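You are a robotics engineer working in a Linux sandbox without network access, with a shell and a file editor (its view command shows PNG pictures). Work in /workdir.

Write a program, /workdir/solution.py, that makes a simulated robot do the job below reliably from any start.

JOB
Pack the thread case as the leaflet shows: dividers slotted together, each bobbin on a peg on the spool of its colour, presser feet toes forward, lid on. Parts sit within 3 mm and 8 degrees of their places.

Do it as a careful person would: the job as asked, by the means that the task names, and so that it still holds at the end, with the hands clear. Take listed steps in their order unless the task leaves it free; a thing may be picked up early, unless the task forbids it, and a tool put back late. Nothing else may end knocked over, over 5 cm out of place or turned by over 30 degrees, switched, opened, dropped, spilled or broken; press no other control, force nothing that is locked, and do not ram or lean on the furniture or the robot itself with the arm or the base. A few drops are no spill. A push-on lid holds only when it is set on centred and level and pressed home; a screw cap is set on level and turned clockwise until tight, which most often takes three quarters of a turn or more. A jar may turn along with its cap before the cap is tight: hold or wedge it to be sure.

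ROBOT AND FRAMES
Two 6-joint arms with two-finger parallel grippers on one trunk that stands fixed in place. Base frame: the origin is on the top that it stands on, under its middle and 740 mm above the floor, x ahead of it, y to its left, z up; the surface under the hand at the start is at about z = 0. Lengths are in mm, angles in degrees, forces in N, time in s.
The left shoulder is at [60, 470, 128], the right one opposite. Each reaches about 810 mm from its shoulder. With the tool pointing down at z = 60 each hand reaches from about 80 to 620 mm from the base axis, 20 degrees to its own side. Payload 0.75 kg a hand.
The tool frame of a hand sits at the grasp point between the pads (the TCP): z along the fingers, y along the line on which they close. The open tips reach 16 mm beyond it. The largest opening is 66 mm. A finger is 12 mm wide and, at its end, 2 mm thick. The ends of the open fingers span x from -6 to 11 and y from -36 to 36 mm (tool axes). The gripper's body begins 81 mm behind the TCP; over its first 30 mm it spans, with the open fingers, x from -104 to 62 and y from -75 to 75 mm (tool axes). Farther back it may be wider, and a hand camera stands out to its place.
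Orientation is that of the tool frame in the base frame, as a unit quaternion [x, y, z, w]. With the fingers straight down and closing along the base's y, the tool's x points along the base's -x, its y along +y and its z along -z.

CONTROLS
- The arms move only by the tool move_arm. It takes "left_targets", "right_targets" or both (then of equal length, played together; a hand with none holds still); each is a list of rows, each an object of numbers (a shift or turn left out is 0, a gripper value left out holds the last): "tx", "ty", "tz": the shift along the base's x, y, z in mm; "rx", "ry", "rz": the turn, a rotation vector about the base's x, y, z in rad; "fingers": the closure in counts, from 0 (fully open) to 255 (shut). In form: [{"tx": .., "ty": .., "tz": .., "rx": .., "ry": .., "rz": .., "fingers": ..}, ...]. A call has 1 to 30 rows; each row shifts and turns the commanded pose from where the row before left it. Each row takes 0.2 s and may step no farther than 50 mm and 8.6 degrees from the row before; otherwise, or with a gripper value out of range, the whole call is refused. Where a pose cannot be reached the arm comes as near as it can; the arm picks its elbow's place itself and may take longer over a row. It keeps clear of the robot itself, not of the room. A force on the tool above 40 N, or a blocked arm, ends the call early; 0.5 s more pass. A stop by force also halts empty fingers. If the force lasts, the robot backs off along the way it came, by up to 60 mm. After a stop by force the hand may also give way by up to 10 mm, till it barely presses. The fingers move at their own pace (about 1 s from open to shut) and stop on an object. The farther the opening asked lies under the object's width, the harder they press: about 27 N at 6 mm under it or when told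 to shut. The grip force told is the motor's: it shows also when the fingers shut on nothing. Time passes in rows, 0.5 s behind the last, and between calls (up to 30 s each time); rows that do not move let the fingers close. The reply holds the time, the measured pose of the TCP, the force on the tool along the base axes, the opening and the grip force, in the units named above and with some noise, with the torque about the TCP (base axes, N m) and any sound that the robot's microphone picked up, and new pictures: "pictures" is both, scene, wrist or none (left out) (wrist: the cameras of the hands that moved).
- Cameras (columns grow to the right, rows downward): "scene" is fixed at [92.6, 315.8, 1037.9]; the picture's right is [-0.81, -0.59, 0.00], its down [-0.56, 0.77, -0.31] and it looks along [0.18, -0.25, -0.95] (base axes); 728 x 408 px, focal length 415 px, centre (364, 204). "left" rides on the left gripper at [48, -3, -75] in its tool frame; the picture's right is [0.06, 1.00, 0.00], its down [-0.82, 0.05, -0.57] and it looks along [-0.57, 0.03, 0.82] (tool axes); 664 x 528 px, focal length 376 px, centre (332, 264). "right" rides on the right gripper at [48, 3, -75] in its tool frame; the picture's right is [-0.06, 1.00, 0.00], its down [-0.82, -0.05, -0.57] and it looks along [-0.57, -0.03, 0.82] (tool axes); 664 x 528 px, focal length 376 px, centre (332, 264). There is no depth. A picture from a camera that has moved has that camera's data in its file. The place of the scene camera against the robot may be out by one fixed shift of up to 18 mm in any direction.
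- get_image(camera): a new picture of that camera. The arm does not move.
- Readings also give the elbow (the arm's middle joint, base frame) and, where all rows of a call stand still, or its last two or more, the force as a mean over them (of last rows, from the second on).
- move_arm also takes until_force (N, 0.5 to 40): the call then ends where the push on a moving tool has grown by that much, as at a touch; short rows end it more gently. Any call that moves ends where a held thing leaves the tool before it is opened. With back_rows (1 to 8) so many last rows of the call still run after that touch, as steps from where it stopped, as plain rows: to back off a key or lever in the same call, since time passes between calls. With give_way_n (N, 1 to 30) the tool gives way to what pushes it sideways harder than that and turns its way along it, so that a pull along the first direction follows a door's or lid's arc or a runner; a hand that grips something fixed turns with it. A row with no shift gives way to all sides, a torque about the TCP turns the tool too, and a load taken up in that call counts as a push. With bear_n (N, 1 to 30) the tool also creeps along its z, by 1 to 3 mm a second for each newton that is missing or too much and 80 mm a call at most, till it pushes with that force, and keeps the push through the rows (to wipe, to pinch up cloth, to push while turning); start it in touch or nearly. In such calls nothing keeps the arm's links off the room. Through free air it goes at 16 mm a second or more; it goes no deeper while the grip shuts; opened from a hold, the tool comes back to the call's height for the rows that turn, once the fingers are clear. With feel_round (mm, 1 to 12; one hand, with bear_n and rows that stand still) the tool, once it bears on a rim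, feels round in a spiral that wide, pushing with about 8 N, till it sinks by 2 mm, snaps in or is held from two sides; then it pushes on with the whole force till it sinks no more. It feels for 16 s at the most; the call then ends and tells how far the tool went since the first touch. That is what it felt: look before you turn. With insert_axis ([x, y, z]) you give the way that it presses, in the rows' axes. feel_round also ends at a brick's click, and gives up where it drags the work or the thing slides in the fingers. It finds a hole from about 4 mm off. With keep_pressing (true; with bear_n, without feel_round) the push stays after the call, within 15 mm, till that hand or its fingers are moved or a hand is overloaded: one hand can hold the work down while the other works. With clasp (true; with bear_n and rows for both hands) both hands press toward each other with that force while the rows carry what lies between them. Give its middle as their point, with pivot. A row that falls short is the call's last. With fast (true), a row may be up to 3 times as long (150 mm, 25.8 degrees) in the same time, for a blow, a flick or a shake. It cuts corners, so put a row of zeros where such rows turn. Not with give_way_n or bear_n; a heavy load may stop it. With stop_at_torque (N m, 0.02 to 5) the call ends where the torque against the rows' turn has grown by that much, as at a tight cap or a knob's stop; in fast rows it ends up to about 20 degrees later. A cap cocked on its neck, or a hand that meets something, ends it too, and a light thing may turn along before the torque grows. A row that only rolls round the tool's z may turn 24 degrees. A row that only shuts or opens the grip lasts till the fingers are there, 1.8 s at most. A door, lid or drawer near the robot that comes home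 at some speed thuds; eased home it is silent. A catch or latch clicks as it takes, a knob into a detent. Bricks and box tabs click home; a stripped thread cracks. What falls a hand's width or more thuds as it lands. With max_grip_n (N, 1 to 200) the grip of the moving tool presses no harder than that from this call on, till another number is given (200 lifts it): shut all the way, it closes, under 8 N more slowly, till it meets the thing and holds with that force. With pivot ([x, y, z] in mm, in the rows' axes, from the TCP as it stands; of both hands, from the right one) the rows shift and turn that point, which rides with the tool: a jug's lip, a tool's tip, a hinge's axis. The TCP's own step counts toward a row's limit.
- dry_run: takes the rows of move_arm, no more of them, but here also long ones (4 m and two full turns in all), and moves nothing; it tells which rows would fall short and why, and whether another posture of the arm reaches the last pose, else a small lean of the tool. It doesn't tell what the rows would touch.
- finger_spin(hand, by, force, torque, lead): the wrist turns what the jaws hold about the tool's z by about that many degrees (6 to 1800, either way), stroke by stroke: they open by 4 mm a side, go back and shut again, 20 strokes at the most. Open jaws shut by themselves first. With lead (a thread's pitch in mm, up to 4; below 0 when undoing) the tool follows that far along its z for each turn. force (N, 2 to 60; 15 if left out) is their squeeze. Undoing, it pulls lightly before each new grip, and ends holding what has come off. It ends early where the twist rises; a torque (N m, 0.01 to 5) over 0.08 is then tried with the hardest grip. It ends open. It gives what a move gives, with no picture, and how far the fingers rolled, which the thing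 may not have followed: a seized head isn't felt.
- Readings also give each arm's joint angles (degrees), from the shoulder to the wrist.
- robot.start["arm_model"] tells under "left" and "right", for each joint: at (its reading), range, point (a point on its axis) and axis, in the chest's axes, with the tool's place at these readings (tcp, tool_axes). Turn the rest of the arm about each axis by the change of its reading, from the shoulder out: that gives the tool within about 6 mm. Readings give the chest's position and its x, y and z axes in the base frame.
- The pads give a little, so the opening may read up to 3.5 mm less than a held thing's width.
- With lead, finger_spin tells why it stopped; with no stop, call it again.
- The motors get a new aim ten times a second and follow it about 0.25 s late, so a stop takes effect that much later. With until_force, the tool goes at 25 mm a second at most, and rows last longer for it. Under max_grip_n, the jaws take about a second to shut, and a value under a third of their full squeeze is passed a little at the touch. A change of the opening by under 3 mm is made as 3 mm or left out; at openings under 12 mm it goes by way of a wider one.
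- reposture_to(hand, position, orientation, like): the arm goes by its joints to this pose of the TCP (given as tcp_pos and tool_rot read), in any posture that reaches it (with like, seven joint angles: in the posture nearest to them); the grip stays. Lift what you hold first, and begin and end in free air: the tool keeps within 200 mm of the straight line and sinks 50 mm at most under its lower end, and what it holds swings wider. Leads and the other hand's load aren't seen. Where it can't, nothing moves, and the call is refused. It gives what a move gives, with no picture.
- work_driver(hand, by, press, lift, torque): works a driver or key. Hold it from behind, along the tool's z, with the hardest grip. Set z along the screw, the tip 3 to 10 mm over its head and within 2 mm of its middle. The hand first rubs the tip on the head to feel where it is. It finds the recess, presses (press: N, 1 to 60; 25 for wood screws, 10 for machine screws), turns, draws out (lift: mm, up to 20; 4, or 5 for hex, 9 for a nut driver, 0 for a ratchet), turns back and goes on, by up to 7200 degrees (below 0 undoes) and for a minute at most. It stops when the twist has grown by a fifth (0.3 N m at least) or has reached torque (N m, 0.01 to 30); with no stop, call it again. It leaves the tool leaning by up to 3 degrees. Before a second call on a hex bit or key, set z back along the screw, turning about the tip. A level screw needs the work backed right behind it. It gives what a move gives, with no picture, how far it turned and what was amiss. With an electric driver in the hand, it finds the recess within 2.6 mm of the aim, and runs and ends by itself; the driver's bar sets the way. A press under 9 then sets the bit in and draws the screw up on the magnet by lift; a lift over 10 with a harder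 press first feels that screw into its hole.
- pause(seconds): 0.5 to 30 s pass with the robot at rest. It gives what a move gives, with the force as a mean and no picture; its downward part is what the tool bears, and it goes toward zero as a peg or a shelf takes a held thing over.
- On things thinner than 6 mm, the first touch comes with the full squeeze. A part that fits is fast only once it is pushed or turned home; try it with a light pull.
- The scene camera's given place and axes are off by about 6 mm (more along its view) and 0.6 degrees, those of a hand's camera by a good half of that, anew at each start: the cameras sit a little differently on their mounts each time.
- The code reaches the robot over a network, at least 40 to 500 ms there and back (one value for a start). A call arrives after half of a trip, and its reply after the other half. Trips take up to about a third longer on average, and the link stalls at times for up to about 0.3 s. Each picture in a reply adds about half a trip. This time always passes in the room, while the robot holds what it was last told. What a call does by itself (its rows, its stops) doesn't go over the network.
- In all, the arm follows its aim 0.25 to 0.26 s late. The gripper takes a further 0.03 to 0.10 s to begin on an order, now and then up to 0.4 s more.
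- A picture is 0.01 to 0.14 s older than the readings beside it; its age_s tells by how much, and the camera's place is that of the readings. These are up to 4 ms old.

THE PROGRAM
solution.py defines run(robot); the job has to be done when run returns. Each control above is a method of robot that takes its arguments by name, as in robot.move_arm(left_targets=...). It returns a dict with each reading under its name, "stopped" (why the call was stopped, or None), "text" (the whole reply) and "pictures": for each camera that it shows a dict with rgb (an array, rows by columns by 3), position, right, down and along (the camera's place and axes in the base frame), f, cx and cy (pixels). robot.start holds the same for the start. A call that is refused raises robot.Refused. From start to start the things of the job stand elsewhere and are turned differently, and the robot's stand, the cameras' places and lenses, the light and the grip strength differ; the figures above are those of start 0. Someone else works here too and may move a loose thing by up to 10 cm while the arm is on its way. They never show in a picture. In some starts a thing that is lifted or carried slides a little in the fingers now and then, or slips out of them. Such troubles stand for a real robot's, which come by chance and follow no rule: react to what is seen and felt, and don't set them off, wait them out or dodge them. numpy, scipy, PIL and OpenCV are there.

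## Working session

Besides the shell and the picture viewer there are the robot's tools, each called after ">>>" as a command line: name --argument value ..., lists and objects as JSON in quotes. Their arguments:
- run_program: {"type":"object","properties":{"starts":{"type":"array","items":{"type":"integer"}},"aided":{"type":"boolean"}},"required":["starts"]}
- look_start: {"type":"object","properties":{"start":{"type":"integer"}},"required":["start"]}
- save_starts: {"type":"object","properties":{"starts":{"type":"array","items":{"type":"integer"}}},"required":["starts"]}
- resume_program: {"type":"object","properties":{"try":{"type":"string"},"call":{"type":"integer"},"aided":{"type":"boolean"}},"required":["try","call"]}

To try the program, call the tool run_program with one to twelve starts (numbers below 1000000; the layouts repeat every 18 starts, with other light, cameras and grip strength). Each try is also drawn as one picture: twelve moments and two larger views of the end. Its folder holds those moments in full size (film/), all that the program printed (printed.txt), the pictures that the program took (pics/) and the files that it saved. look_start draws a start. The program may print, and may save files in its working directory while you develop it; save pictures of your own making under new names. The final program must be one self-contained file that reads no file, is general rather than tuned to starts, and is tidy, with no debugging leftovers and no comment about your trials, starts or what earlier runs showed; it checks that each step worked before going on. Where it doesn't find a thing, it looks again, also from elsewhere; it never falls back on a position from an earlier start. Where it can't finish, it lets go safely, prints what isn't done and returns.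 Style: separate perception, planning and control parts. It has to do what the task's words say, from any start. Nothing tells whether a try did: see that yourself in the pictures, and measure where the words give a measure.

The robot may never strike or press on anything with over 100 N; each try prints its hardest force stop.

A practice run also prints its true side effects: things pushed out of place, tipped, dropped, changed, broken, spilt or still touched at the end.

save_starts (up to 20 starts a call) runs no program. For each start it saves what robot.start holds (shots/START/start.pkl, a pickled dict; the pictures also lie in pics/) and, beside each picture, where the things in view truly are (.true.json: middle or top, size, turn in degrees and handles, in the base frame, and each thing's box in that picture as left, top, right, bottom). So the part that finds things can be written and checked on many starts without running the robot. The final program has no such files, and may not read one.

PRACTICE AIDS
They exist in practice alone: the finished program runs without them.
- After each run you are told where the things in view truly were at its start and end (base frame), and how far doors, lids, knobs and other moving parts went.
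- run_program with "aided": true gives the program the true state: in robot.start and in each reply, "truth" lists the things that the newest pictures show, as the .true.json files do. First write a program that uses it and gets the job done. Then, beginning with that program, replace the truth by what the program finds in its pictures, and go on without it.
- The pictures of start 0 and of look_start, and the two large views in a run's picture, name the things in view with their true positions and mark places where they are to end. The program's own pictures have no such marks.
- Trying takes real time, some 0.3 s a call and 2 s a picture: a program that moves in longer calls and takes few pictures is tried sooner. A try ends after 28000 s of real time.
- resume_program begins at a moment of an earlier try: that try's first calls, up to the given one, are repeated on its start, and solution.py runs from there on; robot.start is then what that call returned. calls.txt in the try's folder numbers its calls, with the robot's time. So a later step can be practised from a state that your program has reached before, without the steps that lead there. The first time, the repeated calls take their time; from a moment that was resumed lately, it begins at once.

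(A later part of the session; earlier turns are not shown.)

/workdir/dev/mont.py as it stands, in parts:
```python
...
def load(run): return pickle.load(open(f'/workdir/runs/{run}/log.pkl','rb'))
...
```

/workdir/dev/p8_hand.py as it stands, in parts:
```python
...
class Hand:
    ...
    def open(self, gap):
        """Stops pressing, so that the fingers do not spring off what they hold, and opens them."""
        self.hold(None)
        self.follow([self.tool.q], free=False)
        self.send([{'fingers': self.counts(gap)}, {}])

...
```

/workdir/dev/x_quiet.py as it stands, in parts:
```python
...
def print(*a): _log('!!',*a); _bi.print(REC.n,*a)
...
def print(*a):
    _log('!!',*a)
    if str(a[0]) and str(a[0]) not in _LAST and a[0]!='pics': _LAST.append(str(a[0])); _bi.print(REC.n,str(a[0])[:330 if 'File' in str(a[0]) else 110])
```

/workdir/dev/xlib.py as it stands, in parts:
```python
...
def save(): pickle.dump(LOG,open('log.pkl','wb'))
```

>>> run_program --starts '[6012,6013,6014,6015,6016,6017,6018,6019,6020,6021,6022,6023]'

```text
start 6012: the program ran to its end; ended at 996 s after 468 calls; force stops 0; side effects: none; picture: runs/042_start6012/film.png
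truly, at the start (base frame, mm): thread case middle [347.0, 40.0, 15.0], turned -92.0 degrees; long divider middle [446.0, 374.0, 22.0], turned -88.0 degrees; short divider middle [366.0, 372.0, 22.0], turned -88.0 degrees; short divider middle [406.0, 373.0, 22.0], turned -88.0 degrees; red spool middle [432.0, 192.0, 29.0], turned 88.0 degrees; bobbin peg middle [243.0, 43.0, 19.0], turned -1.0 degrees; red bobbin middle [299.0, 281.0, 30.0], turned -78.0 degrees; teal spool middle [328.0, 201.0, 29.0], turned -170.0 degrees; bobbin peg middle [313.0, -210.0, 19.0], turned 67.0 degrees; purple spool middle [117.0, 176.0, 29.0], turned -143.0 degrees; bobbin peg middle [241.0, 211.0, 19.0], turned -79.0 degrees; purple bobbin middle [287.0, 338.0, 30.0], turned -78.0 degrees; foot block middle [298.0, -285.0, 19.0], turned -78.0 degrees; gold presser foot middle [455.0, -79.0, 19.0], turned 175.0 degrees; white presser foot middle [181.0, -178.0, 19.0], turned 65.0 degrees; black presser foot middle [165.0, -322.0, 19.0], turned 172.0 degrees
truly, at the end (base frame, mm): thread case middle [347.0, 41.0, 15.0], turned -92.0 degrees; long divider middle [347.0, 40.0, 18.0], turned -92.0 degrees; short divider middle [346.0, 7.0, 18.0], turned -2.0 degrees; short divider middle [349.0, 74.0, 18.0], turned 178.0 degrees; red spool middle [381.0, 106.0, 35.0], turned 71.0 degrees; bobbin peg middle [381.0, 106.0, 67.0], turned 12.0 degrees; red bobbin middle [381.0, 106.0, 79.0], turned -92.0 degrees; teal spool middle [379.0, 38.0, 35.0], turned -142.0 degrees; bobbin peg middle [376.0, -28.0, 67.0], turned -10.0 degrees; teal bobbin middle [378.0, 39.0, 79.0], turned -47.0 degrees; purple spool middle [376.0, -28.0, 35.0], turned 107.0 degrees; bobbin peg middle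 [379.0, 38.0, 67.0], turned -6.0 degrees; purple bobbin middle [375.0, -28.0, 79.0], turned 11.0 degrees; foot block middle [320.0, 41.0, 25.0], turned -93.0 degrees; gold presser foot middle [321.0, 59.0, 53.0], turned -93.0 degrees; white presser foot middle [320.0, 41.0, 53.0], turned -93.0 degrees
the purple spool is not where it was
The thread case is packed.

start 6013: the program ran to its end; ended at 904 s after 469 calls; force stops 0; side effects: none; picture: runs/042_start6013/film.png
truly, at the start (base frame, mm): thread case middle [210.0, -29.0, 15.0], turned 2.0 degrees; long divider middle [518.0, 230.0, 22.0], turned -90.0 degrees; short divider middle [438.0, 230.0, 22.0], turned -90.0 degrees; short divider middle [478.0, 230.0, 22.0], turned -90.0 degrees; red spool middle [432.0, 358.0, 29.0], turned -46.0 degrees; bobbin peg middle [380.0, 136.0, 19.0], turned -13.0 degrees; red bobbin middle [150.0, 103.0, 30.0], turned -100.0 degrees; teal spool middle [419.0, 57.0, 29.0], turned 124.0 degrees; bobbin peg middle [275.0, -253.0, 19.0], turned 5.0 degrees; teal bobbin middle [170.0, 218.0, 30.0], turned -100.0 degrees; purple spool middle [325.0, 194.0, 29.0], turned 161.0 degrees; bobbin peg middle [498.0, 102.0, 19.0], turned -11.0 degrees; purple bobbin middle [160.0, 160.0, 30.0], turned -100.0 degrees; foot block middle [341.0, -227.0, 19.0], turned 176.0 degrees; gold presser foot middle [199.0, -253.0, 19.0], turned 107.0 degrees; black presser foot middle [406.0, -51.0, 19.0], turned 0.0 degrees
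truly, at the end (base frame, mm): thread case middle [209.0, -31.0, 15.0], turned 3.0 degrees; long divider middle [209.0, -31.0, 18.0], turned -178.0 degrees; short divider middle [175.0, -32.0, 18.0], turned 92.0 degrees; short divider middle [243.0, -30.0, 18.0], turned 92.0 degrees; red spool middle [141.0, -2.0, 35.0], turned -102.0 degrees; bobbin peg middle [141.0, -3.0, 67.0], turned -40.0 degrees; red bobbin middle [141.0, -2.0, 79.0], turned -102.0 degrees; teal spool middle [208.0, 1.0, 35.0], turned 97.0 degrees; bobbin peg middle [274.0, 2.0, 67.0], turned 23.0 degrees; teal bobbin middle [208.0, 1.0, 79.0], turned -102.0 degrees; purple spool middle [274.0, 2.0, 35.0], turned 149.0 degrees; bobbin peg middle [208.0, 1.0, 67.0], turned -40.0 degrees; purple bobbin middle [274.0, 2.0, 79.0], turned -86.0 degrees; foot block middle [210.0, -58.0, 25.0], turned 2.0 degrees; gold presser foot middle [191.0, -60.0, 53.0], turned 2.0 degrees; white presser foot middle [210.0, -58.0, 53.0], turned 2.0 degrees
the long divider does not go home
The thread case is packed.

start 6014: the program ran to its end; ended at 1016 s after 452 calls; force stops 0; side effects: none; picture: runs/042_start6014/film.png
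truly, at the start (base frame, mm): thread case middle [290.0, -8.0, 15.0], turned -93.0 degrees; long divider middle [423.0, 295.0, 22.0], turned -105.0 degrees; short divider middle [346.0, 316.0, 22.0], turned -105.0 degrees; short divider middle [384.0, 306.0, 22.0], turned -105.0 degrees; red spool middle [359.0, 161.0, 29.0], turned -87.0 degrees; bobbin peg middle [434.0, -113.0, 19.0], turned -127.0 degrees; red bobbin middle [267.0, 207.0, 30.0], turned -84.0 degrees; teal spool middle [220.0, 409.0, 29.0], turned -134.0 degrees; bobbin peg middle [404.0, -26.0, 19.0], turned 154.0 degrees; teal bobbin middle [254.0, 322.0, 30.0], turned -84.0 degrees; purple spool middle [170.0, 101.0, 29.0], turned 105.0 degrees; bobbin peg middle [282.0, 143.0, 19.0], turned -136.0 degrees; purple bobbin middle [261.0, 264.0, 30.0], turned -84.0 degrees; foot block middle [260.0, -347.0, 19.0], turned 163.0 degrees; gold presser foot middle [141.0, -230.0, 19.0], turned 15.0 degrees; black presser foot middle [146.0, -33.0, 19.0], turned 38.0 degrees
truly, at the end (base frame, mm): thread case middle [291.0, -11.0, 15.0], turned -93.0 degrees; long divider middle [292.0, -11.0, 18.0], turned -93.0 degrees; short divider middle [293.0, 23.0, 18.0], turned 177.0 degrees; short divider middle [290.0, -46.0, 18.0], turned 177.0 degrees; red spool middle [327.0, 54.0, 35.0], turned -106.0 degrees; bobbin peg middle [319.0, -81.0, 67.0], turned -113.0 degrees; red bobbin middle [327.0, 53.0, 79.0], turned -93.0 degrees; teal spool middle [324.0, -13.0, 35.0], turned -76.0 degrees; bobbin peg middle [324.0, -13.0, 67.0], turned 164.0 degrees; teal bobbin middle [324.0, -13.0, 79.0], turned -105.0 degrees; purple spool middle [318.0, -81.0, 35.0], turned 88.0 degrees; bobbin peg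 middle [327.0, 54.0, 67.0], turned -137.0 degrees; purple bobbin middle [319.0, -80.0, 79.0], turned -79.0 degrees; foot block middle [264.0, -9.0, 25.0], turned -94.0 degrees; gold presser foot middle [265.0, 10.0, 53.0], turned -93.0 degrees; white presser foot middle [265.0, -9.0, 53.0], turned -95.0 degrees
the purple bobbin is not where it was
the foot block is not where it was
The thread case is packed.

start 6015: the program ran to its end; ended at 1085 s after 462 calls; force stops 0; side effects: none; picture: runs/042_start6015/film.png
truly, at the start (base frame, mm): thread case middle [376.0, 26.0, 15.0], turned 89.0 degrees; long divider middle [518.0, 330.0, 22.0], turned -90.0 degrees; short divider middle [438.0, 330.0, 22.0], turned -90.0 degrees; short divider middle [478.0, 330.0, 22.0], turned -90.0 degrees; red spool middle [470.0, 450.0, 29.0], turned 65.0 degrees; bobbin peg middle [255.0, 165.0, 19.0], turned -120.0 degrees; red bobbin middle [174.0, 191.0, 30.0], turned -65.0 degrees; teal spool middle [329.0, 271.0, 29.0], turned -123.0 degrees; bobbin peg middle [496.0, 61.0, 29.0], turned -94.0 degrees; teal bobbin middle [125.0, 296.0, 30.0], turned -65.0 degrees; purple spool middle [369.0, 424.0, 29.0], turned 79.0 degrees; bobbin peg middle [506.0, 187.0, 19.0], turned -152.0 degrees; purple bobbin middle [149.0, 243.0, 30.0], turned -65.0 degrees; foot block middle [44.0, -164.0, 19.0], turned -165.0 degrees; gold presser foot middle [253.0, -111.0, 19.0], turned 173.0 degrees; white presser foot middle [260.0, 63.0, 19.0], turned 148.0 degrees
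truly, at the end (base frame, mm): thread case middle [375.0, 25.0, 15.0], turned 89.0 degrees; long divider middle [375.0, 25.0, 18.0], turned -91.0 degrees; short divider middle [374.0, -9.0, 18.0], turned 179.0 degrees; short divider middle [376.0, 59.0, 18.0], turned 179.0 degrees; red spool middle [343.0, -42.0, 35.0], turned 79.0 degrees; bobbin peg middle [343.0, -42.0, 67.0], turned 105.0 degrees; red bobbin middle [343.0, -43.0, 79.0], turned 29.0 degrees; teal spool middle [345.0, 25.0, 35.0], turned -169.0 degrees; bobbin peg middle [344.0, 93.0, 67.0], turned -106.0 degrees; teal bobbin middle [344.0, 26.0, 79.0], turned -94.0 degrees; purple spool middle [344.0, 93.0, 35.0], turned 28.0 degrees; bobbin peg middle [344.0, 25.0, 67.0], turned -168.0 degrees; purple bobbin middle [344.0, 93.0, 79.0], turned -46.0 degrees; foot block middle [404.0, 24.0, 25.0], turned -90.0 degrees; gold presser foot middle [403.0, 4.0, 53.0], turned 89.0 degrees; white presser foot middle [404.0, 23.0, 53.0], turned 89.0 degrees
the left arm stopped: stopped in row 5 (left hand): the held thing left the tool; the commanded pose is now the measured one
The thread case is packed.

start 6016: the program ran to its end; ended at 973 s after 512 calls; force stops 0; side effects: none; picture: runs/042_start6016/film.png
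truly, at the start (base frame, mm): thread case middle [240.0, -12.0, 15.0], turned -8.0 degrees; long divider middle [446.0, 199.0, 22.0], turned -97.0 degrees; short divider middle [366.0, 209.0, 22.0], turned -97.0 degrees; short divider middle [406.0, 204.0, 22.0], turned -97.0 degrees; red spool middle [191.0, 367.0, 29.0], turned 121.0 degrees; bobbin peg middle [344.0, -202.0, 19.0], turned -120.0 degrees; red bobbin middle [257.0, 161.0, 30.0], turned -101.0 degrees; teal spool middle [347.0, -141.0, 29.0], turned 11.0 degrees; bobbin peg middle [401.0, -4.0, 19.0], turned 40.0 degrees; teal bobbin middle [279.0, 274.0, 30.0], turned -101.0 degrees; purple spool middle [184.0, 164.0, 29.0], turned -175.0 degrees; bobbin peg middle [168.0, -144.0, 19.0], turned -151.0 degrees; purple bobbin middle [268.0, 218.0, 30.0], turned -101.0 degrees; foot block middle [257.0, -287.0, 19.0], turned -76.0 degrees; gold presser foot middle [393.0, -85.0, 19.0], turned -126.0 degrees; white presser foot middle [83.0, -169.0, 19.0], turned -147.0 degrees
truly, at the end (base frame, mm): thread case middle [240.0, -12.0, 15.0], turned -8.0 degrees; long divider middle [241.0, -12.0, 18.0], turned 172.0 degrees; short divider middle [206.0, -7.0, 18.0], turned 82.0 degrees; short divider middle [274.0, -16.0, 18.0], turned -98.0 degrees; red spool middle [178.0, 27.0, 35.0], turned 83.0 degrees; bobbin peg middle [311.0, 10.0, 67.0], turned -112.0 degrees; red bobbin middle [179.0, 27.0, 79.0], turned -113.0 degrees; teal spool middle [245.0, 19.0, 35.0], turned 33.0 degrees; bobbin peg middle [178.0, 27.0, 67.0], turned 64.0 degrees; teal bobbin middle [244.0, 19.0, 79.0], turned -128.0 degrees; purple spool middle [311.0, 10.0, 35.0], turned -170.0 degrees; bobbin peg middle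 [245.0, 19.0, 67.0], turned -158.0 degrees; purple bobbin middle [311.0, 10.0, 79.0], turned -113.0 degrees; foot block middle [237.0, -39.0, 25.0], turned -7.0 degrees; gold presser foot middle [218.0, -37.0, 53.0], turned -8.0 degrees; white presser foot middle [237.0, -39.0, 53.0], turned -7.0 degrees
the black foot does not go home
The thread case is packed.

start 6017: the program ran to its end; ended at 1007 s after 428 calls; force stops 0; side effects: none; picture: runs/042_start6017/film.png
truly, at the start (base frame, mm): thread case middle [343.0, 54.0, 15.0], turned 89.0 degrees; long divider middle [447.0, 426.0, 22.0], turned -78.0 degrees; short divider middle [368.0, 409.0, 22.0], turned -78.0 degrees; short divider middle [408.0, 418.0, 22.0], turned -78.0 degrees; red spool middle [138.0, 174.0, 29.0], turned -67.0 degrees; bobbin peg middle [447.0, 130.0, 10.0], turned 50.0 degrees; red bobbin middle [268.0, 308.0, 30.0], turned -95.0 degrees; teal spool middle [361.0, 218.0, 29.0], turned -105.0 degrees; bobbin peg middle [239.0, 50.0, 19.0], turned -71.0 degrees; teal bobbin middle [279.0, 424.0, 30.0], turned -95.0 degrees; purple spool middle [458.0, 234.0, 29.0], turned -20.0 degrees; bobbin peg middle [450.0, -31.0, 19.0], turned -10.0 degrees; purple bobbin middle [273.0, 366.0, 30.0], turned -95.0 degrees; foot block middle [100.0, -187.0, 19.0], turned -144.0 degrees; gold presser foot middle [256.0, -168.0, 19.0], turned -179.0 degrees; white presser foot middle [199.0, -185.0, 19.0], turned 94.0 degrees
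truly, at the end (base frame, mm): thread case middle [345.0, 51.0, 15.0], turned 89.0 degrees; long divider middle [344.0, 51.0, 18.0], turned -91.0 degrees; short divider middle [345.0, 85.0, 18.0], turned 179.0 degrees; short divider middle [343.0, 17.0, 18.0], turned 178.0 degrees; red spool middle [311.0, -15.0, 35.0], turned 22.0 degrees; red bobbin middle [311.0, -16.0, 79.0], turned 88.0 degrees; teal spool middle [314.0, 51.0, 35.0], turned -152.0 degrees; bobbin peg middle [315.0, 119.0, 67.0], turned -56.0 degrees; teal bobbin middle [314.0, 52.0, 79.0], turned -136.0 degrees; purple spool middle [314.0, 119.0, 35.0], turned -66.0 degrees; bobbin peg middle [314.0, 52.0, 67.0], turned 3.0 degrees; purple bobbin middle [315.0, 119.0, 79.0], turned -122.0 degrees; foot block middle [373.0, 51.0, 25.0], turned 89.0 degrees; gold presser foot middle [373.0, 33.0, 53.0], turned 89.0 degrees; white presser foot middle [374.0, 51.0, 53.0], turned 89.0 degrees; black presser foot middle [374.0, 71.0, 53.0], turned 89.0 degrees
The thread case is packed.

start 6018: the program ran to its end; ended at 951 s after 495 calls; force stops 0; side effects: none; picture: runs/042_start6018/film.png
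truly, at the start (base frame, mm): thread case middle [330.0, -3.0, 15.0], turned -89.0 degrees; long divider middle [484.0, 234.0, 22.0], turned -103.0 degrees; short divider middle [406.0, 252.0, 22.0], turned -103.0 degrees; short divider middle [445.0, 243.0, 22.0], turned -103.0 degrees; red spool middle [634.0, 256.0, 29.0], turned -45.0 degrees; bobbin peg middle [521.0, 99.0, 19.0], turned -124.0 degrees; red bobbin middle [276.0, 195.0, 30.0], turned -78.0 degrees; teal spool middle [45.0, 197.0, 29.0], turned -89.0 degrees; bobbin peg middle [181.0, 38.0, 19.0], turned -58.0 degrees; teal bobbin middle [252.0, 309.0, 30.0], turned -78.0 degrees; purple spool middle [103.0, 26.0, 29.0], turned 146.0 degrees; bobbin peg middle [318.0, -280.0, 19.0], turned 117.0 degrees; purple bobbin middle [264.0, 252.0, 30.0], turned -78.0 degrees; foot block middle [389.0, -236.0, 19.0], turned -90.0 degrees; gold presser foot middle [213.0, -111.0, 19.0], turned 114.0 degrees; white presser foot middle [147.0, -48.0, 19.0], turned -62.0 degrees
truly, at the end (base frame, mm): thread case middle [331.0, -4.0, 15.0], turned -89.0 degrees; long divider middle [332.0, -4.0, 18.0], turned 91.0 degrees; short divider middle [331.0, 30.0, 18.0], turned -179.0 degrees; short divider middle [333.0, -38.0, 18.0], turned 1.0 degrees; red spool middle [361.0, 63.0, 35.0], turned -73.0 degrees; bobbin peg middle [363.0, -3.0, 67.0], turned -137.0 degrees; red bobbin middle [362.0, 62.0, 79.0], turned -74.0 degrees; teal spool middle [363.0, -3.0, 35.0], turned 33.0 degrees; bobbin peg middle [361.0, 62.0, 67.0], turned -41.0 degrees; teal bobbin middle [363.0, -3.0, 79.0], turned -58.0 degrees; purple spool middle [364.0, -70.0, 35.0], turned 88.0 degrees; bobbin peg middle [364.0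, -70.0, 67.0], turned 136.0 degrees; purple bobbin middle [364.0, -70.0, 79.0], turned 14.0 degrees; foot block middle [303.0, -5.0, 25.0], turned -89.0 degrees; gold presser foot middle [302.0, 15.0, 53.0], turned -89.0 degrees; white presser foot middle [302.0, -4.0, 53.0], turned -89.0 degrees
the gold foot does not go home
The thread case is packed.

start 6019: the program ran to its end; ended at 891 s after 445 calls; force stops 0; side effects: none; picture: runs/042_start6019/film.png
truly, at the start (base frame, mm): thread case middle [302.0, 35.0, 15.0], turned 180.0 degrees; long divider middle [471.0, 375.0, 22.0], turned -94.0 degrees; short divider middle [391.0, 380.0, 22.0], turned -94.0 degrees; short divider middle [431.0, 378.0, 22.0], turned -94.0 degrees; red spool middle [395.0, 253.0, 29.0], turned -85.0 degrees; bobbin peg middle [489.0, -106.0, 19.0], turned 76.0 degrees; red bobbin middle [303.0, 264.0, 30.0], turned -68.0 degrees; teal spool middle [297.0, 181.0, 29.0], turned 42.0 degrees; bobbin peg middle [633.0, 311.0, 19.0], turned -44.0 degrees; teal bobbin middle [260.0, 372.0, 30.0], turned -68.0 degrees; purple spool middle [275.0, 499.0, 29.0], turned -106.0 degrees; bobbin peg middle [420.0, 150.0, 19.0], turned 4.0 degrees; purple bobbin middle [282.0, 318.0, 30.0], turned -68.0 degrees; foot block middle [329.0, -103.0, 19.0], turned 174.0 degrees; gold presser foot middle [414.0, -116.0, 19.0], turned 1.0 degrees; white presser foot middle [203.0, -180.0, 19.0], turned -172.0 degrees
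truly, at the end (base frame, mm): thread case middle [302.0, 34.0, 15.0], turned 180.0 degrees; long divider middle [302.0, 34.0, 18.0], turned 180.0 degrees; short divider middle [268.0, 34.0, 18.0], turned 90.0 degrees; short divider middle [336.0, 33.0, 18.0], turned -90.0 degrees; red spool middle [369.0, 3.0, 35.0], turned -12.0 degrees; bobbin peg middle [235.0, 3.0, 67.0], turned 104.0 degrees; red bobbin middle [370.0, 2.0, 79.0], turned 45.0 degrees; teal spool middle [302.0, 4.0, 35.0], turned 27.0 degrees; bobbin peg middle [370.0, 2.0, 67.0], turned -88.0 degrees; teal bobbin middle [302.0, 4.0, 79.0], turned -105.0 degrees; purple spool middle [235.0, 3.0, 35.0], turned 177.0 degrees; bobbin peg middle [302.0, 4.0, 67.0], turned -10.0 degrees; purple bobbin middle [235.0, 3.0, 79.0], turned -105.0 degrees; foot block middle [303.0, 62.0, 25.0], turned 180.0 degrees; gold presser foot middle [322.0, 63.0, 53.0], turned 180.0 degrees; white presser foot middle [302.0, 62.0, 53.0], turned 180.0 degrees
the left arm stopped: stopped in row 5 (left hand): the held thing left the tool; the commanded pose is now the measured one
The thread case is packed.

start 6020: the program ran to its end; ended at 976 s after 458 calls; force stops 0; side effects: none; picture: runs/042_start6020/film.png
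truly, at the start (base frame, mm): thread case middle [293.0, -7.0, 15.0], turned -93.0 degrees; long divider middle [463.0, 302.0, 22.0], turned -99.0 degrees; short divider middle [384.0, 314.0, 22.0], turned -99.0 degrees; short divider middle [423.0, 308.0, 22.0], turned -99.0 degrees; red spool middle [402.0, 166.0, 29.0], turned 99.0 degrees; bobbin peg middle [416.0, 73.0, 29.0], turned -85.0 degrees; red bobbin middle [230.0, 203.0, 30.0], turned -108.0 degrees; teal spool middle [150.0, -72.0, 29.0], turned -88.0 degrees; bobbin peg middle [398.0, -100.0, 19.0], turned 28.0 degrees; teal bobbin middle [266.0, 313.0, 30.0], turned -108.0 degrees; purple spool middle [271.0, 390.0, 29.0], turned 109.0 degrees; bobbin peg middle [132.0, 5.0, 19.0], turned -84.0 degrees; purple bobbin middle [248.0, 258.0, 30.0], turned -108.0 degrees; foot block middle [58.0, -313.0, 19.0], turned -101.0 degrees; gold presser foot middle [239.0, -172.0, 19.0], turned 122.0 degrees; white presser foot middle [207.0, -246.0, 19.0], turned -164.0 degrees
truly, at the end (base frame, mm): thread case middle [293.0, -9.0, 15.0], turned -94.0 degrees; long divider middle [294.0, -9.0, 18.0], turned -94.0 degrees; short divider middle [292.0, -43.0, 18.0], turned 176.0 degrees; short divider middle [296.0, 25.0, 18.0], turned 176.0 degrees; red spool middle [329.0, 56.0, 35.0], turned 81.0 degrees; bobbin peg middle [329.0, 56.0, 67.0], turned -92.0 degrees; red bobbin middle [330.0, 56.0, 79.0], turned -108.0 degrees; teal spool middle [325.0, -10.0, 35.0], turned -122.0 degrees; bobbin peg middle [321.0, -78.0, 67.0], turned 38.0 degrees; teal bobbin middle [325.0, -11.0, 79.0], turned -22.0 degrees; purple spool middle [321.0, -77.0, 35.0], turned -151.0 degrees; bobbin peg middle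 [325.0, -11.0, 67.0], turned -102.0 degrees; purple bobbin middle [321.0, -78.0, 79.0], turned -93.0 degrees; foot block middle [266.0, -7.0, 25.0], turned -93.0 degrees; gold presser foot middle [267.0, 13.0, 53.0], turned -94.0 degrees; white presser foot middle [266.0, -6.0, 53.0], turned -93.0 degrees
the purple spool does not go home
the oil bottle is not where it was
The thread case is packed.

start 6021: the program ran to its end; ended at 983 s after 508 calls; force stops 0; side effects: none; picture: runs/042_start6021/film.png
truly, at the start (base frame, mm): thread case middle [348.0, 50.0, 15.0], turned -90.0 degrees; long divider middle [501.0, 332.0, 22.0], turned -80.0 degrees; short divider middle [422.0, 319.0, 22.0], turned -80.0 degrees; short divider middle [461.0, 325.0, 22.0], turned -80.0 degrees; red spool middle [112.0, 187.0, 29.0], turned 73.0 degrees; bobbin peg middle [459.0, -71.0, 19.0], turned 68.0 degrees; red bobbin middle [268.0, 252.0, 30.0], turned -90.0 degrees; teal spool middle [353.0, 328.0, 29.0], turned -78.0 degrees; bobbin peg middle [173.0, 117.0, 19.0], turned 145.0 degrees; teal bobbin middle [268.0, 368.0, 30.0], turned -90.0 degrees; purple spool middle [172.0, 347.0, 29.0], turned 157.0 degrees; bobbin peg middle [444.0, 194.0, 19.0], turned -42.0 degrees; purple bobbin middle [268.0, 310.0, 30.0], turned -90.0 degrees; foot block middle [307.0, -256.0, 19.0], turned -67.0 degrees; gold presser foot middle [247.0, 85.0, 19.0], turned -178.0 degrees; white presser foot middle [334.0, 213.0, 19.0], turned 178.0 degrees
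truly, at the end (base frame, mm): thread case middle [351.0, 48.0, 15.0], turned -90.0 degrees; long divider middle [351.0, 48.0, 18.0], turned -90.0 degrees; short divider middle [350.0, 14.0, 18.0], turned 180.0 degrees; short divider middle [351.0, 82.0, 18.0], turned 180.0 degrees; red spool middle [383.0, 114.0, 35.0], turned 103.0 degrees; bobbin peg middle [382.0, -20.0, 67.0], turned 83.0 degrees; red bobbin middle [383.0, 115.0, 79.0], turned -90.0 degrees; teal spool middle [383.0, 47.0, 35.0], turned -108.0 degrees; bobbin peg middle [383.0, 48.0, 67.0], turned 175.0 degrees; teal bobbin middle [383.0, 48.0, 79.0], turned -31.0 degrees; purple spool middle [382.0, -19.0, 35.0], turned -97.0 degrees; bobbin peg middle [383.0, 114.0, 67.0], turned -55.0 degrees; purple bobbin middle [382.0, -19.0, 79.0], turned -135.0 degrees; foot block middle [322.0, 48.0, 25.0], turned -90.0 degrees; gold presser foot middle [321.0, 67.0, 53.0], turned -90.0 degrees; white presser foot middle [323.0, 48.0, 53.0], turned -90.0 degrees
the left arm stopped: stopped in row 5 (left hand): the held thing left the tool; the commanded pose is now the measured one
the black foot does not go home
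The thread case is packed.

start 6022: the program ran to its end; ended at 857 s after 410 calls; force stops 0; side effects: none; picture: runs/042_start6022/film.png
truly, at the start (base frame, mm): thread case middle [238.0, -37.0, 15.0], turned 62.0 degrees; long divider middle [507.0, 231.0, 22.0], turned -89.0 degrees; short divider middle [427.0, 229.0, 22.0], turned -89.0 degrees; short divider middle [467.0, 230.0, 22.0], turned -89.0 degrees; red spool middle [455.0, 339.0, 29.0], turned -13.0 degrees; bobbin peg middle [693.0, 205.0, 19.0], turned -127.0 degrees; red bobbin middle [260.0, 144.0, 30.0], turned -91.0 degrees; teal spool middle [277.0, 382.0, 29.0], turned 17.0 degrees; bobbin peg middle [454.0, 75.0, 19.0], turned -90.0 degrees; teal bobbin middle [262.0, 260.0, 30.0], turned -91.0 degrees; purple spool middle [164.0, 194.0, 29.0], turned 74.0 degrees; bobbin peg middle [378.0, 205.0, 19.0], turned -4.0 degrees; purple bobbin middle [261.0, 202.0, 30.0], turned -91.0 degrees; foot block middle [230.0, -403.0, 19.0], turned -15.0 degrees; gold presser foot middle [559.0, -305.0, 19.0], turned -151.0 degrees; white presser foot middle [341.0, -365.0, 19.0], turned 68.0 degrees
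truly, at the end (base frame, mm): thread case middle [236.0, -38.0, 15.0], turned 61.0 degrees; long divider middle [236.0, -38.0, 18.0], turned -119.0 degrees; short divider middle [220.0, -68.0, 18.0], turned 151.0 degrees; short divider middle [252.0, -8.0, 18.0], turned 151.0 degrees; red spool middle [176.0, -82.0, 35.0], turned -28.0 degrees; bobbin peg middle [241.0, 36.0, 67.0], turned 130.0 degrees; red bobbin middle [176.0, -81.0, 79.0], turned -146.0 degrees; teal spool middle [209.0, -23.0, 35.0], turned -12.0 degrees; bobbin peg middle [209.0, -23.0, 67.0], turned -118.0 degrees; teal bobbin middle [210.0, -23.0, 79.0], turned -119.0 degrees; purple spool middle [241.0, 36.0, 35.0], turned 76.0 degrees; bobbin peg middle [176.0, -81.0, 67.0], turned -78.0 degrees; purple bobbin middle [241.0, 36.0, 79.0], turned -104.0 degrees; foot block middle [261.0, -52.0, 25.0], turned 61.0 degrees; gold presser foot middle [252.0, -68.0, 53.0], turned 61.0 degrees; white presser foot middle [261.0, -52.0, 53.0], turned 61.0 degrees
The thread case is packed.

start 6023: the program ran to its end; ended at 1190 s after 480 calls; force stops 0; side effects: none; picture: runs/042_start6023/film.png
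truly, at the start (base frame, mm): thread case middle [235.0, -126.0, 15.0], turned -7.0 degrees; long divider middle [436.0, 226.0, 22.0], turned -96.0 degrees; short divider middle [356.0, 234.0, 22.0], turned -96.0 degrees; short divider middle [396.0, 230.0, 22.0], turned -96.0 degrees; red spool middle [444.0, 379.0, 29.0], turned -137.0 degrees; bobbin peg middle [266.0, 249.0, 19.0], turned -168.0 degrees; red bobbin middle [203.0, 143.0, 30.0], turned -72.0 degrees; teal spool middle [211.0, 15.0, 29.0], turned -171.0 degrees; bobbin peg middle [297.0, 44.0, 19.0], turned 119.0 degrees; teal bobbin middle [168.0, 253.0, 30.0], turned -72.0 degrees; purple spool middle [362.0, 28.0, 29.0], turned -30.0 degrees; bobbin peg middle [427.0, 67.0, 19.0], turned 137.0 degrees; purple bobbin middle [185.0, 198.0, 30.0], turned -72.0 degrees; foot block middle [229.0, -343.0, 19.0], turned 98.0 degrees; white presser foot middle [127.0, -270.0, 19.0], turned 106.0 degrees; black presser foot middle [290.0, -425.0, 19.0], turned -62.0 degrees
truly, at the end (base frame, mm): thread case middle [237.0, -125.0, 15.0], turned -8.0 degrees; long divider middle [238.0, -125.0, 18.0], turned -8.0 degrees; short divider middle [204.0, -120.0, 18.0], turned -98.0 degrees; short divider middle [271.0, -129.0, 18.0], turned 82.0 degrees; red spool middle [175.0, -85.0, 35.0], turned -130.0 degrees; red bobbin middle [176.0, -85.0, 79.0], turned 38.0 degrees; teal spool middle [242.0, -94.0, 35.0], turned -179.0 degrees; bobbin peg middle [308.0, -103.0, 67.0], turned 110.0 degrees; teal bobbin middle [242.0, -94.0, 79.0], turned -156.0 degrees; purple spool middle [308.0, -103.0, 35.0], turned -38.0 degrees; purple bobbin middle [308.0, -103.0, 79.0], turned -156.0 degrees; foot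 block middle [234.0, -153.0, 25.0], turned 172.0 degrees; gold presser foot middle [215.0, -150.0, 53.0], turned -7.0 degrees; white presser foot middle [234.0, -152.0, 53.0], turned -8.0 degrees; black presser foot middle [253.0, -155.0, 53.0], turned -8.0 degrees; oil bottle middle [167.0, -146.0, 45.0], turned 149.0 degrees
the peg is not where it was
the peg is not where it was
the lid is not where it was
The thread case is packed.
```

```bash
cmp /workdir/solution.py /workdir/bak/m/solution.py && echo same; cd /workdir/dev; cat ends.py; python ends.py '042*'; ls -la /workdir/v/a.png
```

```text
same
# ends.py RUNGLOB : the last hand picture of each try
import glob,sys
from PIL import Image,ImageDraw
rs=sorted(glob.glob(f'/workdir/runs/{sys.argv[1]}_start*')); M=Image.new('RGB',(4*400,318*((len(rs)+3)//4)))
for i,r in enumerate(rs):
    f=[p for p in sorted(glob.glob(r+'/pics/*.png')) if 'scene' not in p][-int(sys.argv[2]) if len(sys.argv)>2 else -1]
    im=Image.open(f).convert('RGB').crop((120,0,544,337)).rotate(180).resize((400,318),Image.LANCZOS); ImageDraw.Draw(im).text((4,4),r.split('start')[-1],fill='yellow'); M.paste(im,(i%4*400,i//4*318))
M.save('/workdir/v/a.png')
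-rw-r--r-- 1 agent agent 2128228 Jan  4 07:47 /workdir/v/a.png
```

View /workdir/v/a.png

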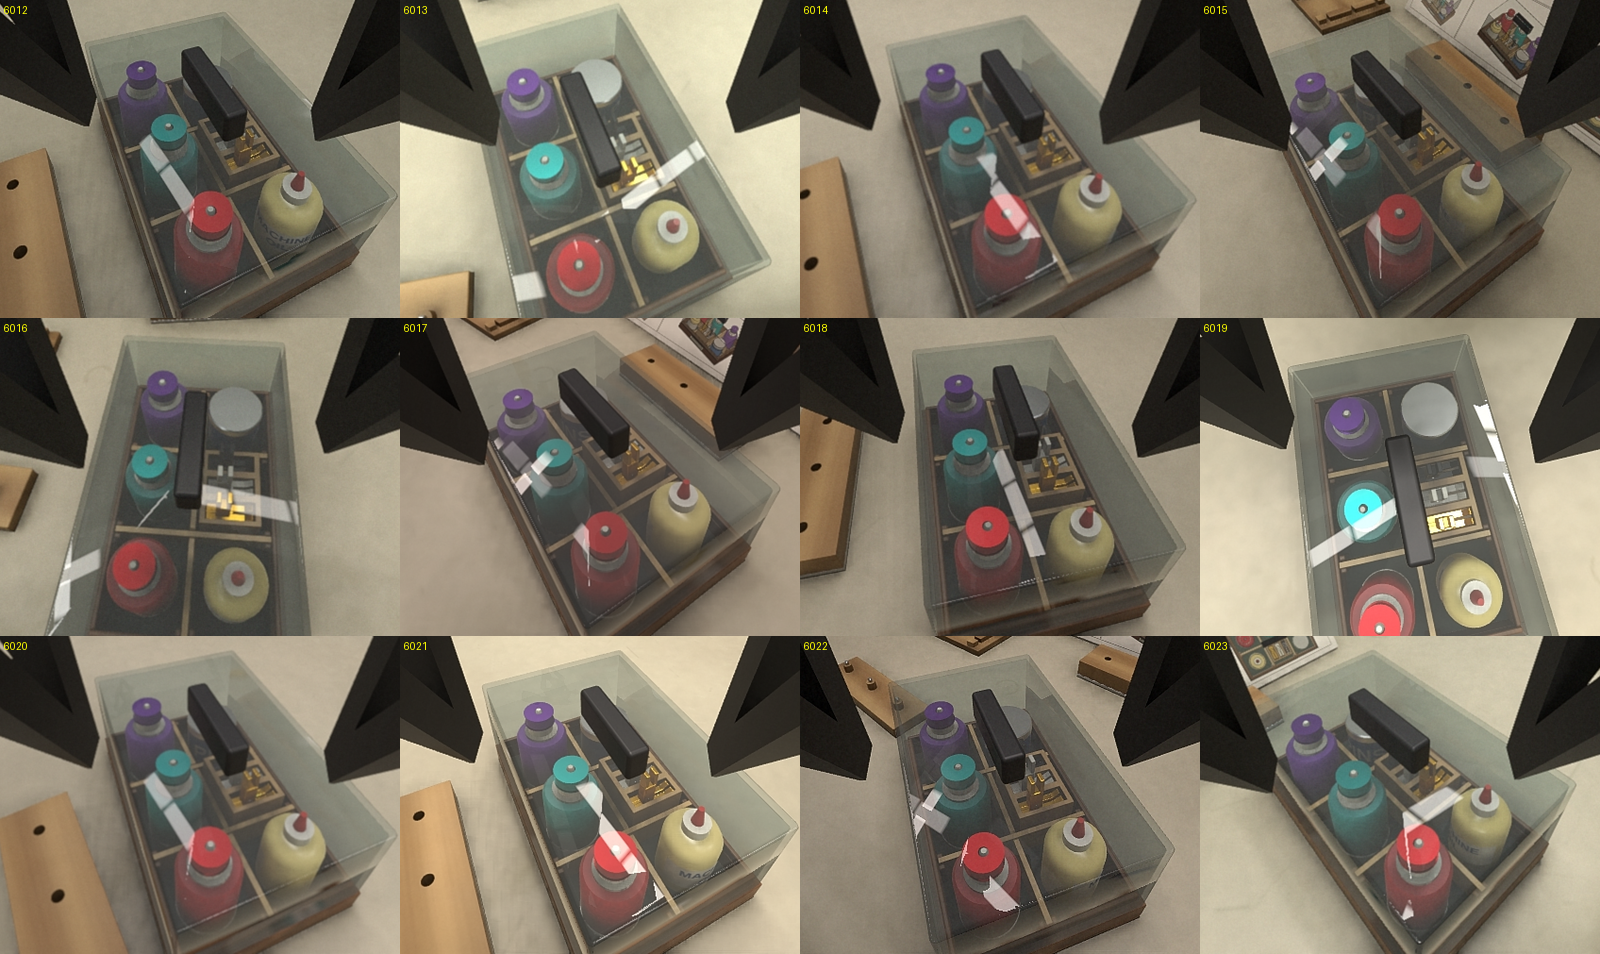

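```bash
cd /workdir/runs; ls -d 042*; ls 042*6023; ls 042*6023/pics | tail -30; ls 042*6023/film; cat 042*6023/printed.txt
```

```text
042_start6012
042_start6013
042_start6014
042_start6015
042_start6016
042_start6017
042_start6018
042_start6019
042_start6020
042_start6021
042_start6022
042_start6023
calls.txt
film
film.png
pics
printed.txt
solution.py
485_right.json
485_right.png
489_right.json
489_right.png
493_right.json
493_right.png
494_right.json
494_right.png
495_right.json
495_right.png
496_scene.json
496_scene.png
497_right.json
497_right.png
500_right.json
500_right.png
501_right.json
501_right.png
502_right.json
502_right.png
503_right.json
503_right.png
507_right.json
507_right.png
508_right.json
508_right.png
517_right.json
517_right.png
518_right.json
518_right.png
00_0s.png
01_42s.png
02_124s.png
03_171s.png
04_244s.png
05_370s.png
06_501s.png
07_695s.png
08_814s.png
09_902s.png
10_1082s.png
11_1190s.png
the peg is not where it was
the peg is not where it was
the lid is not where it was
The thread case is packed.
```

View /workdir/runs/042_start6023/film.png

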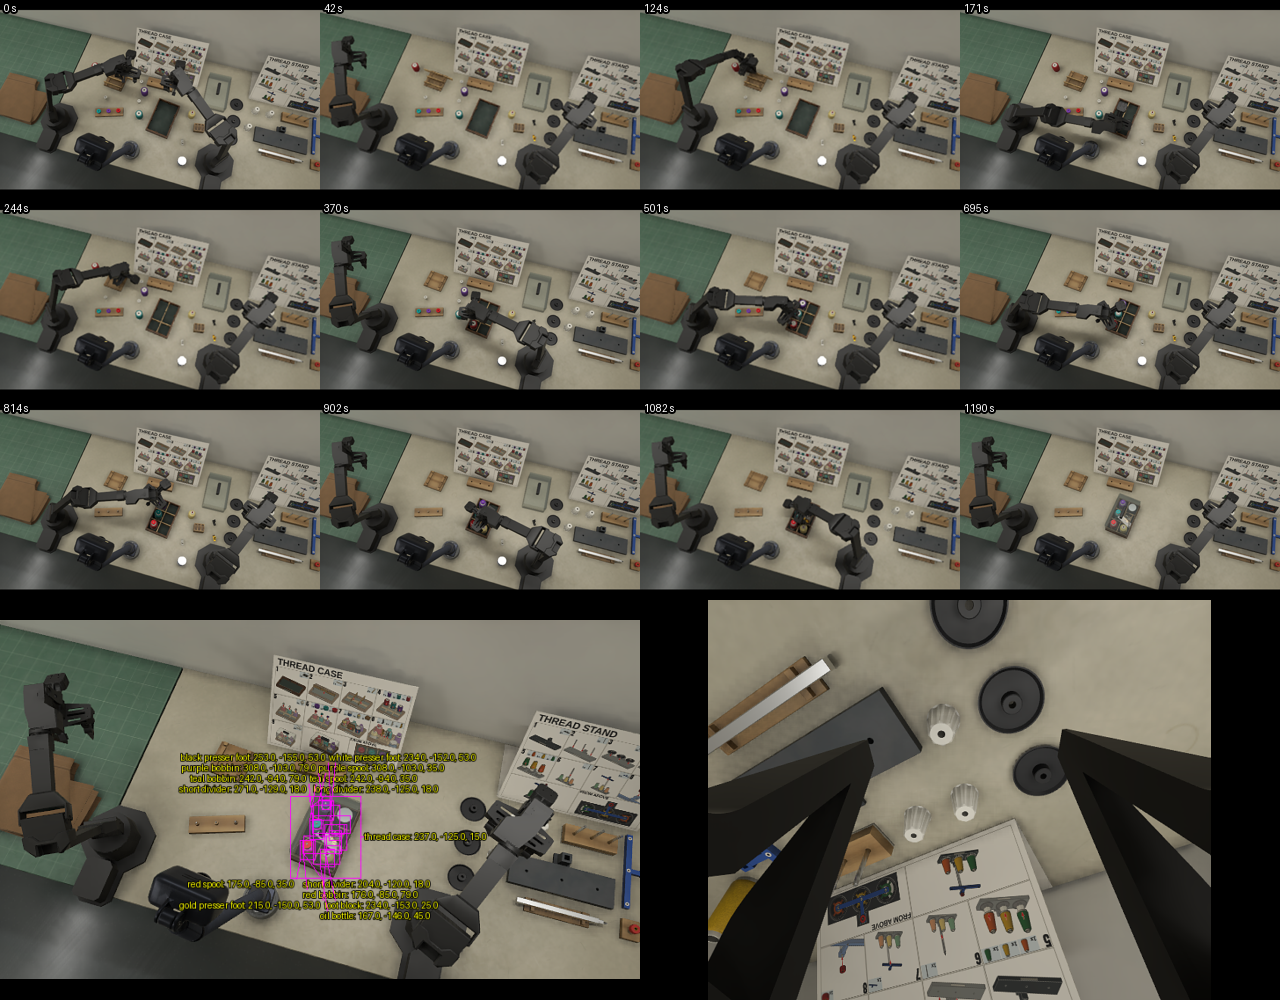

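```bash
cd /workdir; ls dev; grep -n "def run" -A70 solution.py | head -130; tail -5 runs/042_start6023/calls.txt | cut -c1-300; cat runs/042_start6023/pics/518_right.json
```

```text
__pycache__
build.py
cal.py
ck.py
core.py
dimfit.py
ed.py
ends.py
ev.py
fe.py
fing.pkl
fing.py
fs.py
fs2.py
fs3.py
fs4.py
guard.py
hm.py
kfit.py
kin.py
lay.py
layouts.pkl
lf.py
lg
mc.py
mcd.py
mcf.py
mcs.py
mkev.py
mont.py
multi.py
mv.py
p0_geom.py
p1_arm.py
p2_parts.py
p3_edges.py
p4_belief.py
p5_search.py
p6_world.py
p7_plan.py
p8_hand.py
p9_job.py
par.sh
pics.py
pk.py
plot.py
replay.py
rp.py
rs.py
sfm.py
sfm0.pkl
sfm4.pkl
sh.py
shapes0.py
show.py
sim.py
slides.py
snap.py
st.py
sv.py
t.py
t1.py
t10.py
t11.py
t12.py
t13.py
t14.py
t15.py
t16.py
t17.py
t18.py
t19.py
t2.py
t20.py
t21.py
t22.py
t23.py
t24.py
t25.py
t26.py
t27.py
t27b.py
t28.py
t29.py
t3.py
t4.py
t5.py
t6.py
t7.py
t8.py
t9.py
tr.py
tr2.py
tr3.py
x_drop.py
x_drop_tail.py
x_ev.py
x_fault.py
x_fault_tail.py
x_fine.py
x_guard.py
x_lose.py
x_push.py
x_quiet.py
x_rec.py
x_survey.py
x_tuck.py
x_tuck_tail.py
xlib.py
2572:def run(robot):
2573-    job = surveyed_job(robot)
2574-    try:
2575-        if not job.case.lost:
2576-            job.pack()
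2577-    except Setback as setback:
2578-        print(setback)
2579-    job.wind_up()
476 1170.8 s move_arm
477 1172.7 s move_arm
478 1176.9 s move_arm
479 1183.4 s move_arm
480 1189.5 s move_arm
{"position": [112.0, 0.3, 276.2], "right": [0.7753, 0.6315, 0.0094], "down": [0.4077, -0.5117, 0.7563], "along": [0.4824, -0.5825, -0.6542], "f": 376.4, "cx": 332.0, "cy": 264.0, "age_s": 0.122}
```

```bash
cd /workdir/dev; cat > prelid.py <<'E'
import glob,sys,json,numpy as np
from PIL import Image,ImageDraw
rs=sorted(glob.glob(f'/workdir/runs/{sys.argv[1]}_start*')); M=Image.new('RGB',(4*400,318*((len(rs)+3)//4)))
def spot(p):
    c=json.load(open(p[:-3]+'json')); o=np.array(c['position']); a=np.array(c['along'])-0.2*np.array(c['down'])
    return (o+a*(50-o[2])/a[2])[:2]
for i,r in enumerate(rs):
    fs=[p for p in sorted(glob.glob(r+'/pics/*.png')) if 'scene' not in p]
    s=np.array([spot(p) for p in fs]); d=np.linalg.norm(s-s[-1],axis=1)
    k=len(fs)-1
    while d[k]<130: k-=1
    while d[k]>80: k-=1
    print(r[-4:],fs[k].split('/')[-1],np.round(d[k-2:]).astype(int))
    im=Image.open(fs[k]).convert('RGB').crop((182,60,482,298)).rotate(180).resize((400,318),Image.LANCZOS)
    im=Image.fromarray((255*(np.asarray(im)/255.)**0.65).astype('uint8'))
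    ImageDraw.Draw(im).text((4,4),r.split('start')[-1],fill='yellow'); M.paste(im,(i%4*400,i//4*318))
M.save('/workdir/v/prelid.png')
E
python prelid.py '042*'
```

```text
6012 481_left.png [ 47  25   9 291 312  12   7  29   0]
6013 484_right.png [ 39  41   9 333 347  74  43  55   0]
6014 469_left.png [ 48  14   9 203 220 110  64  18   0]
6015 480_right.png [ 81  23   9 272 248  27  23  19   0]
6016 532_right.png [ 21  12  26 466 457  32  11  25   0]
6017 441_left.png [ 99  33  27 300 309  10  10  29   0]
6018 509_left.png [ 39   5  12 462 452 109  59  12   0]
6019 458_left.png [ 22  32  21 400 410  30  34  43   0]
6020 470_left.png [ 44  18   8 307 286  77  41  35   0]
6021 518_left.png [ 59  17   8 321 299  25  31  17  16   7   0]
6022 421_right.png [ 36   8  15 340 344  37  10  10   0]
6023 495_right.png [ 12  21   9 396 377 251 308 296  50  29  26   0]
```

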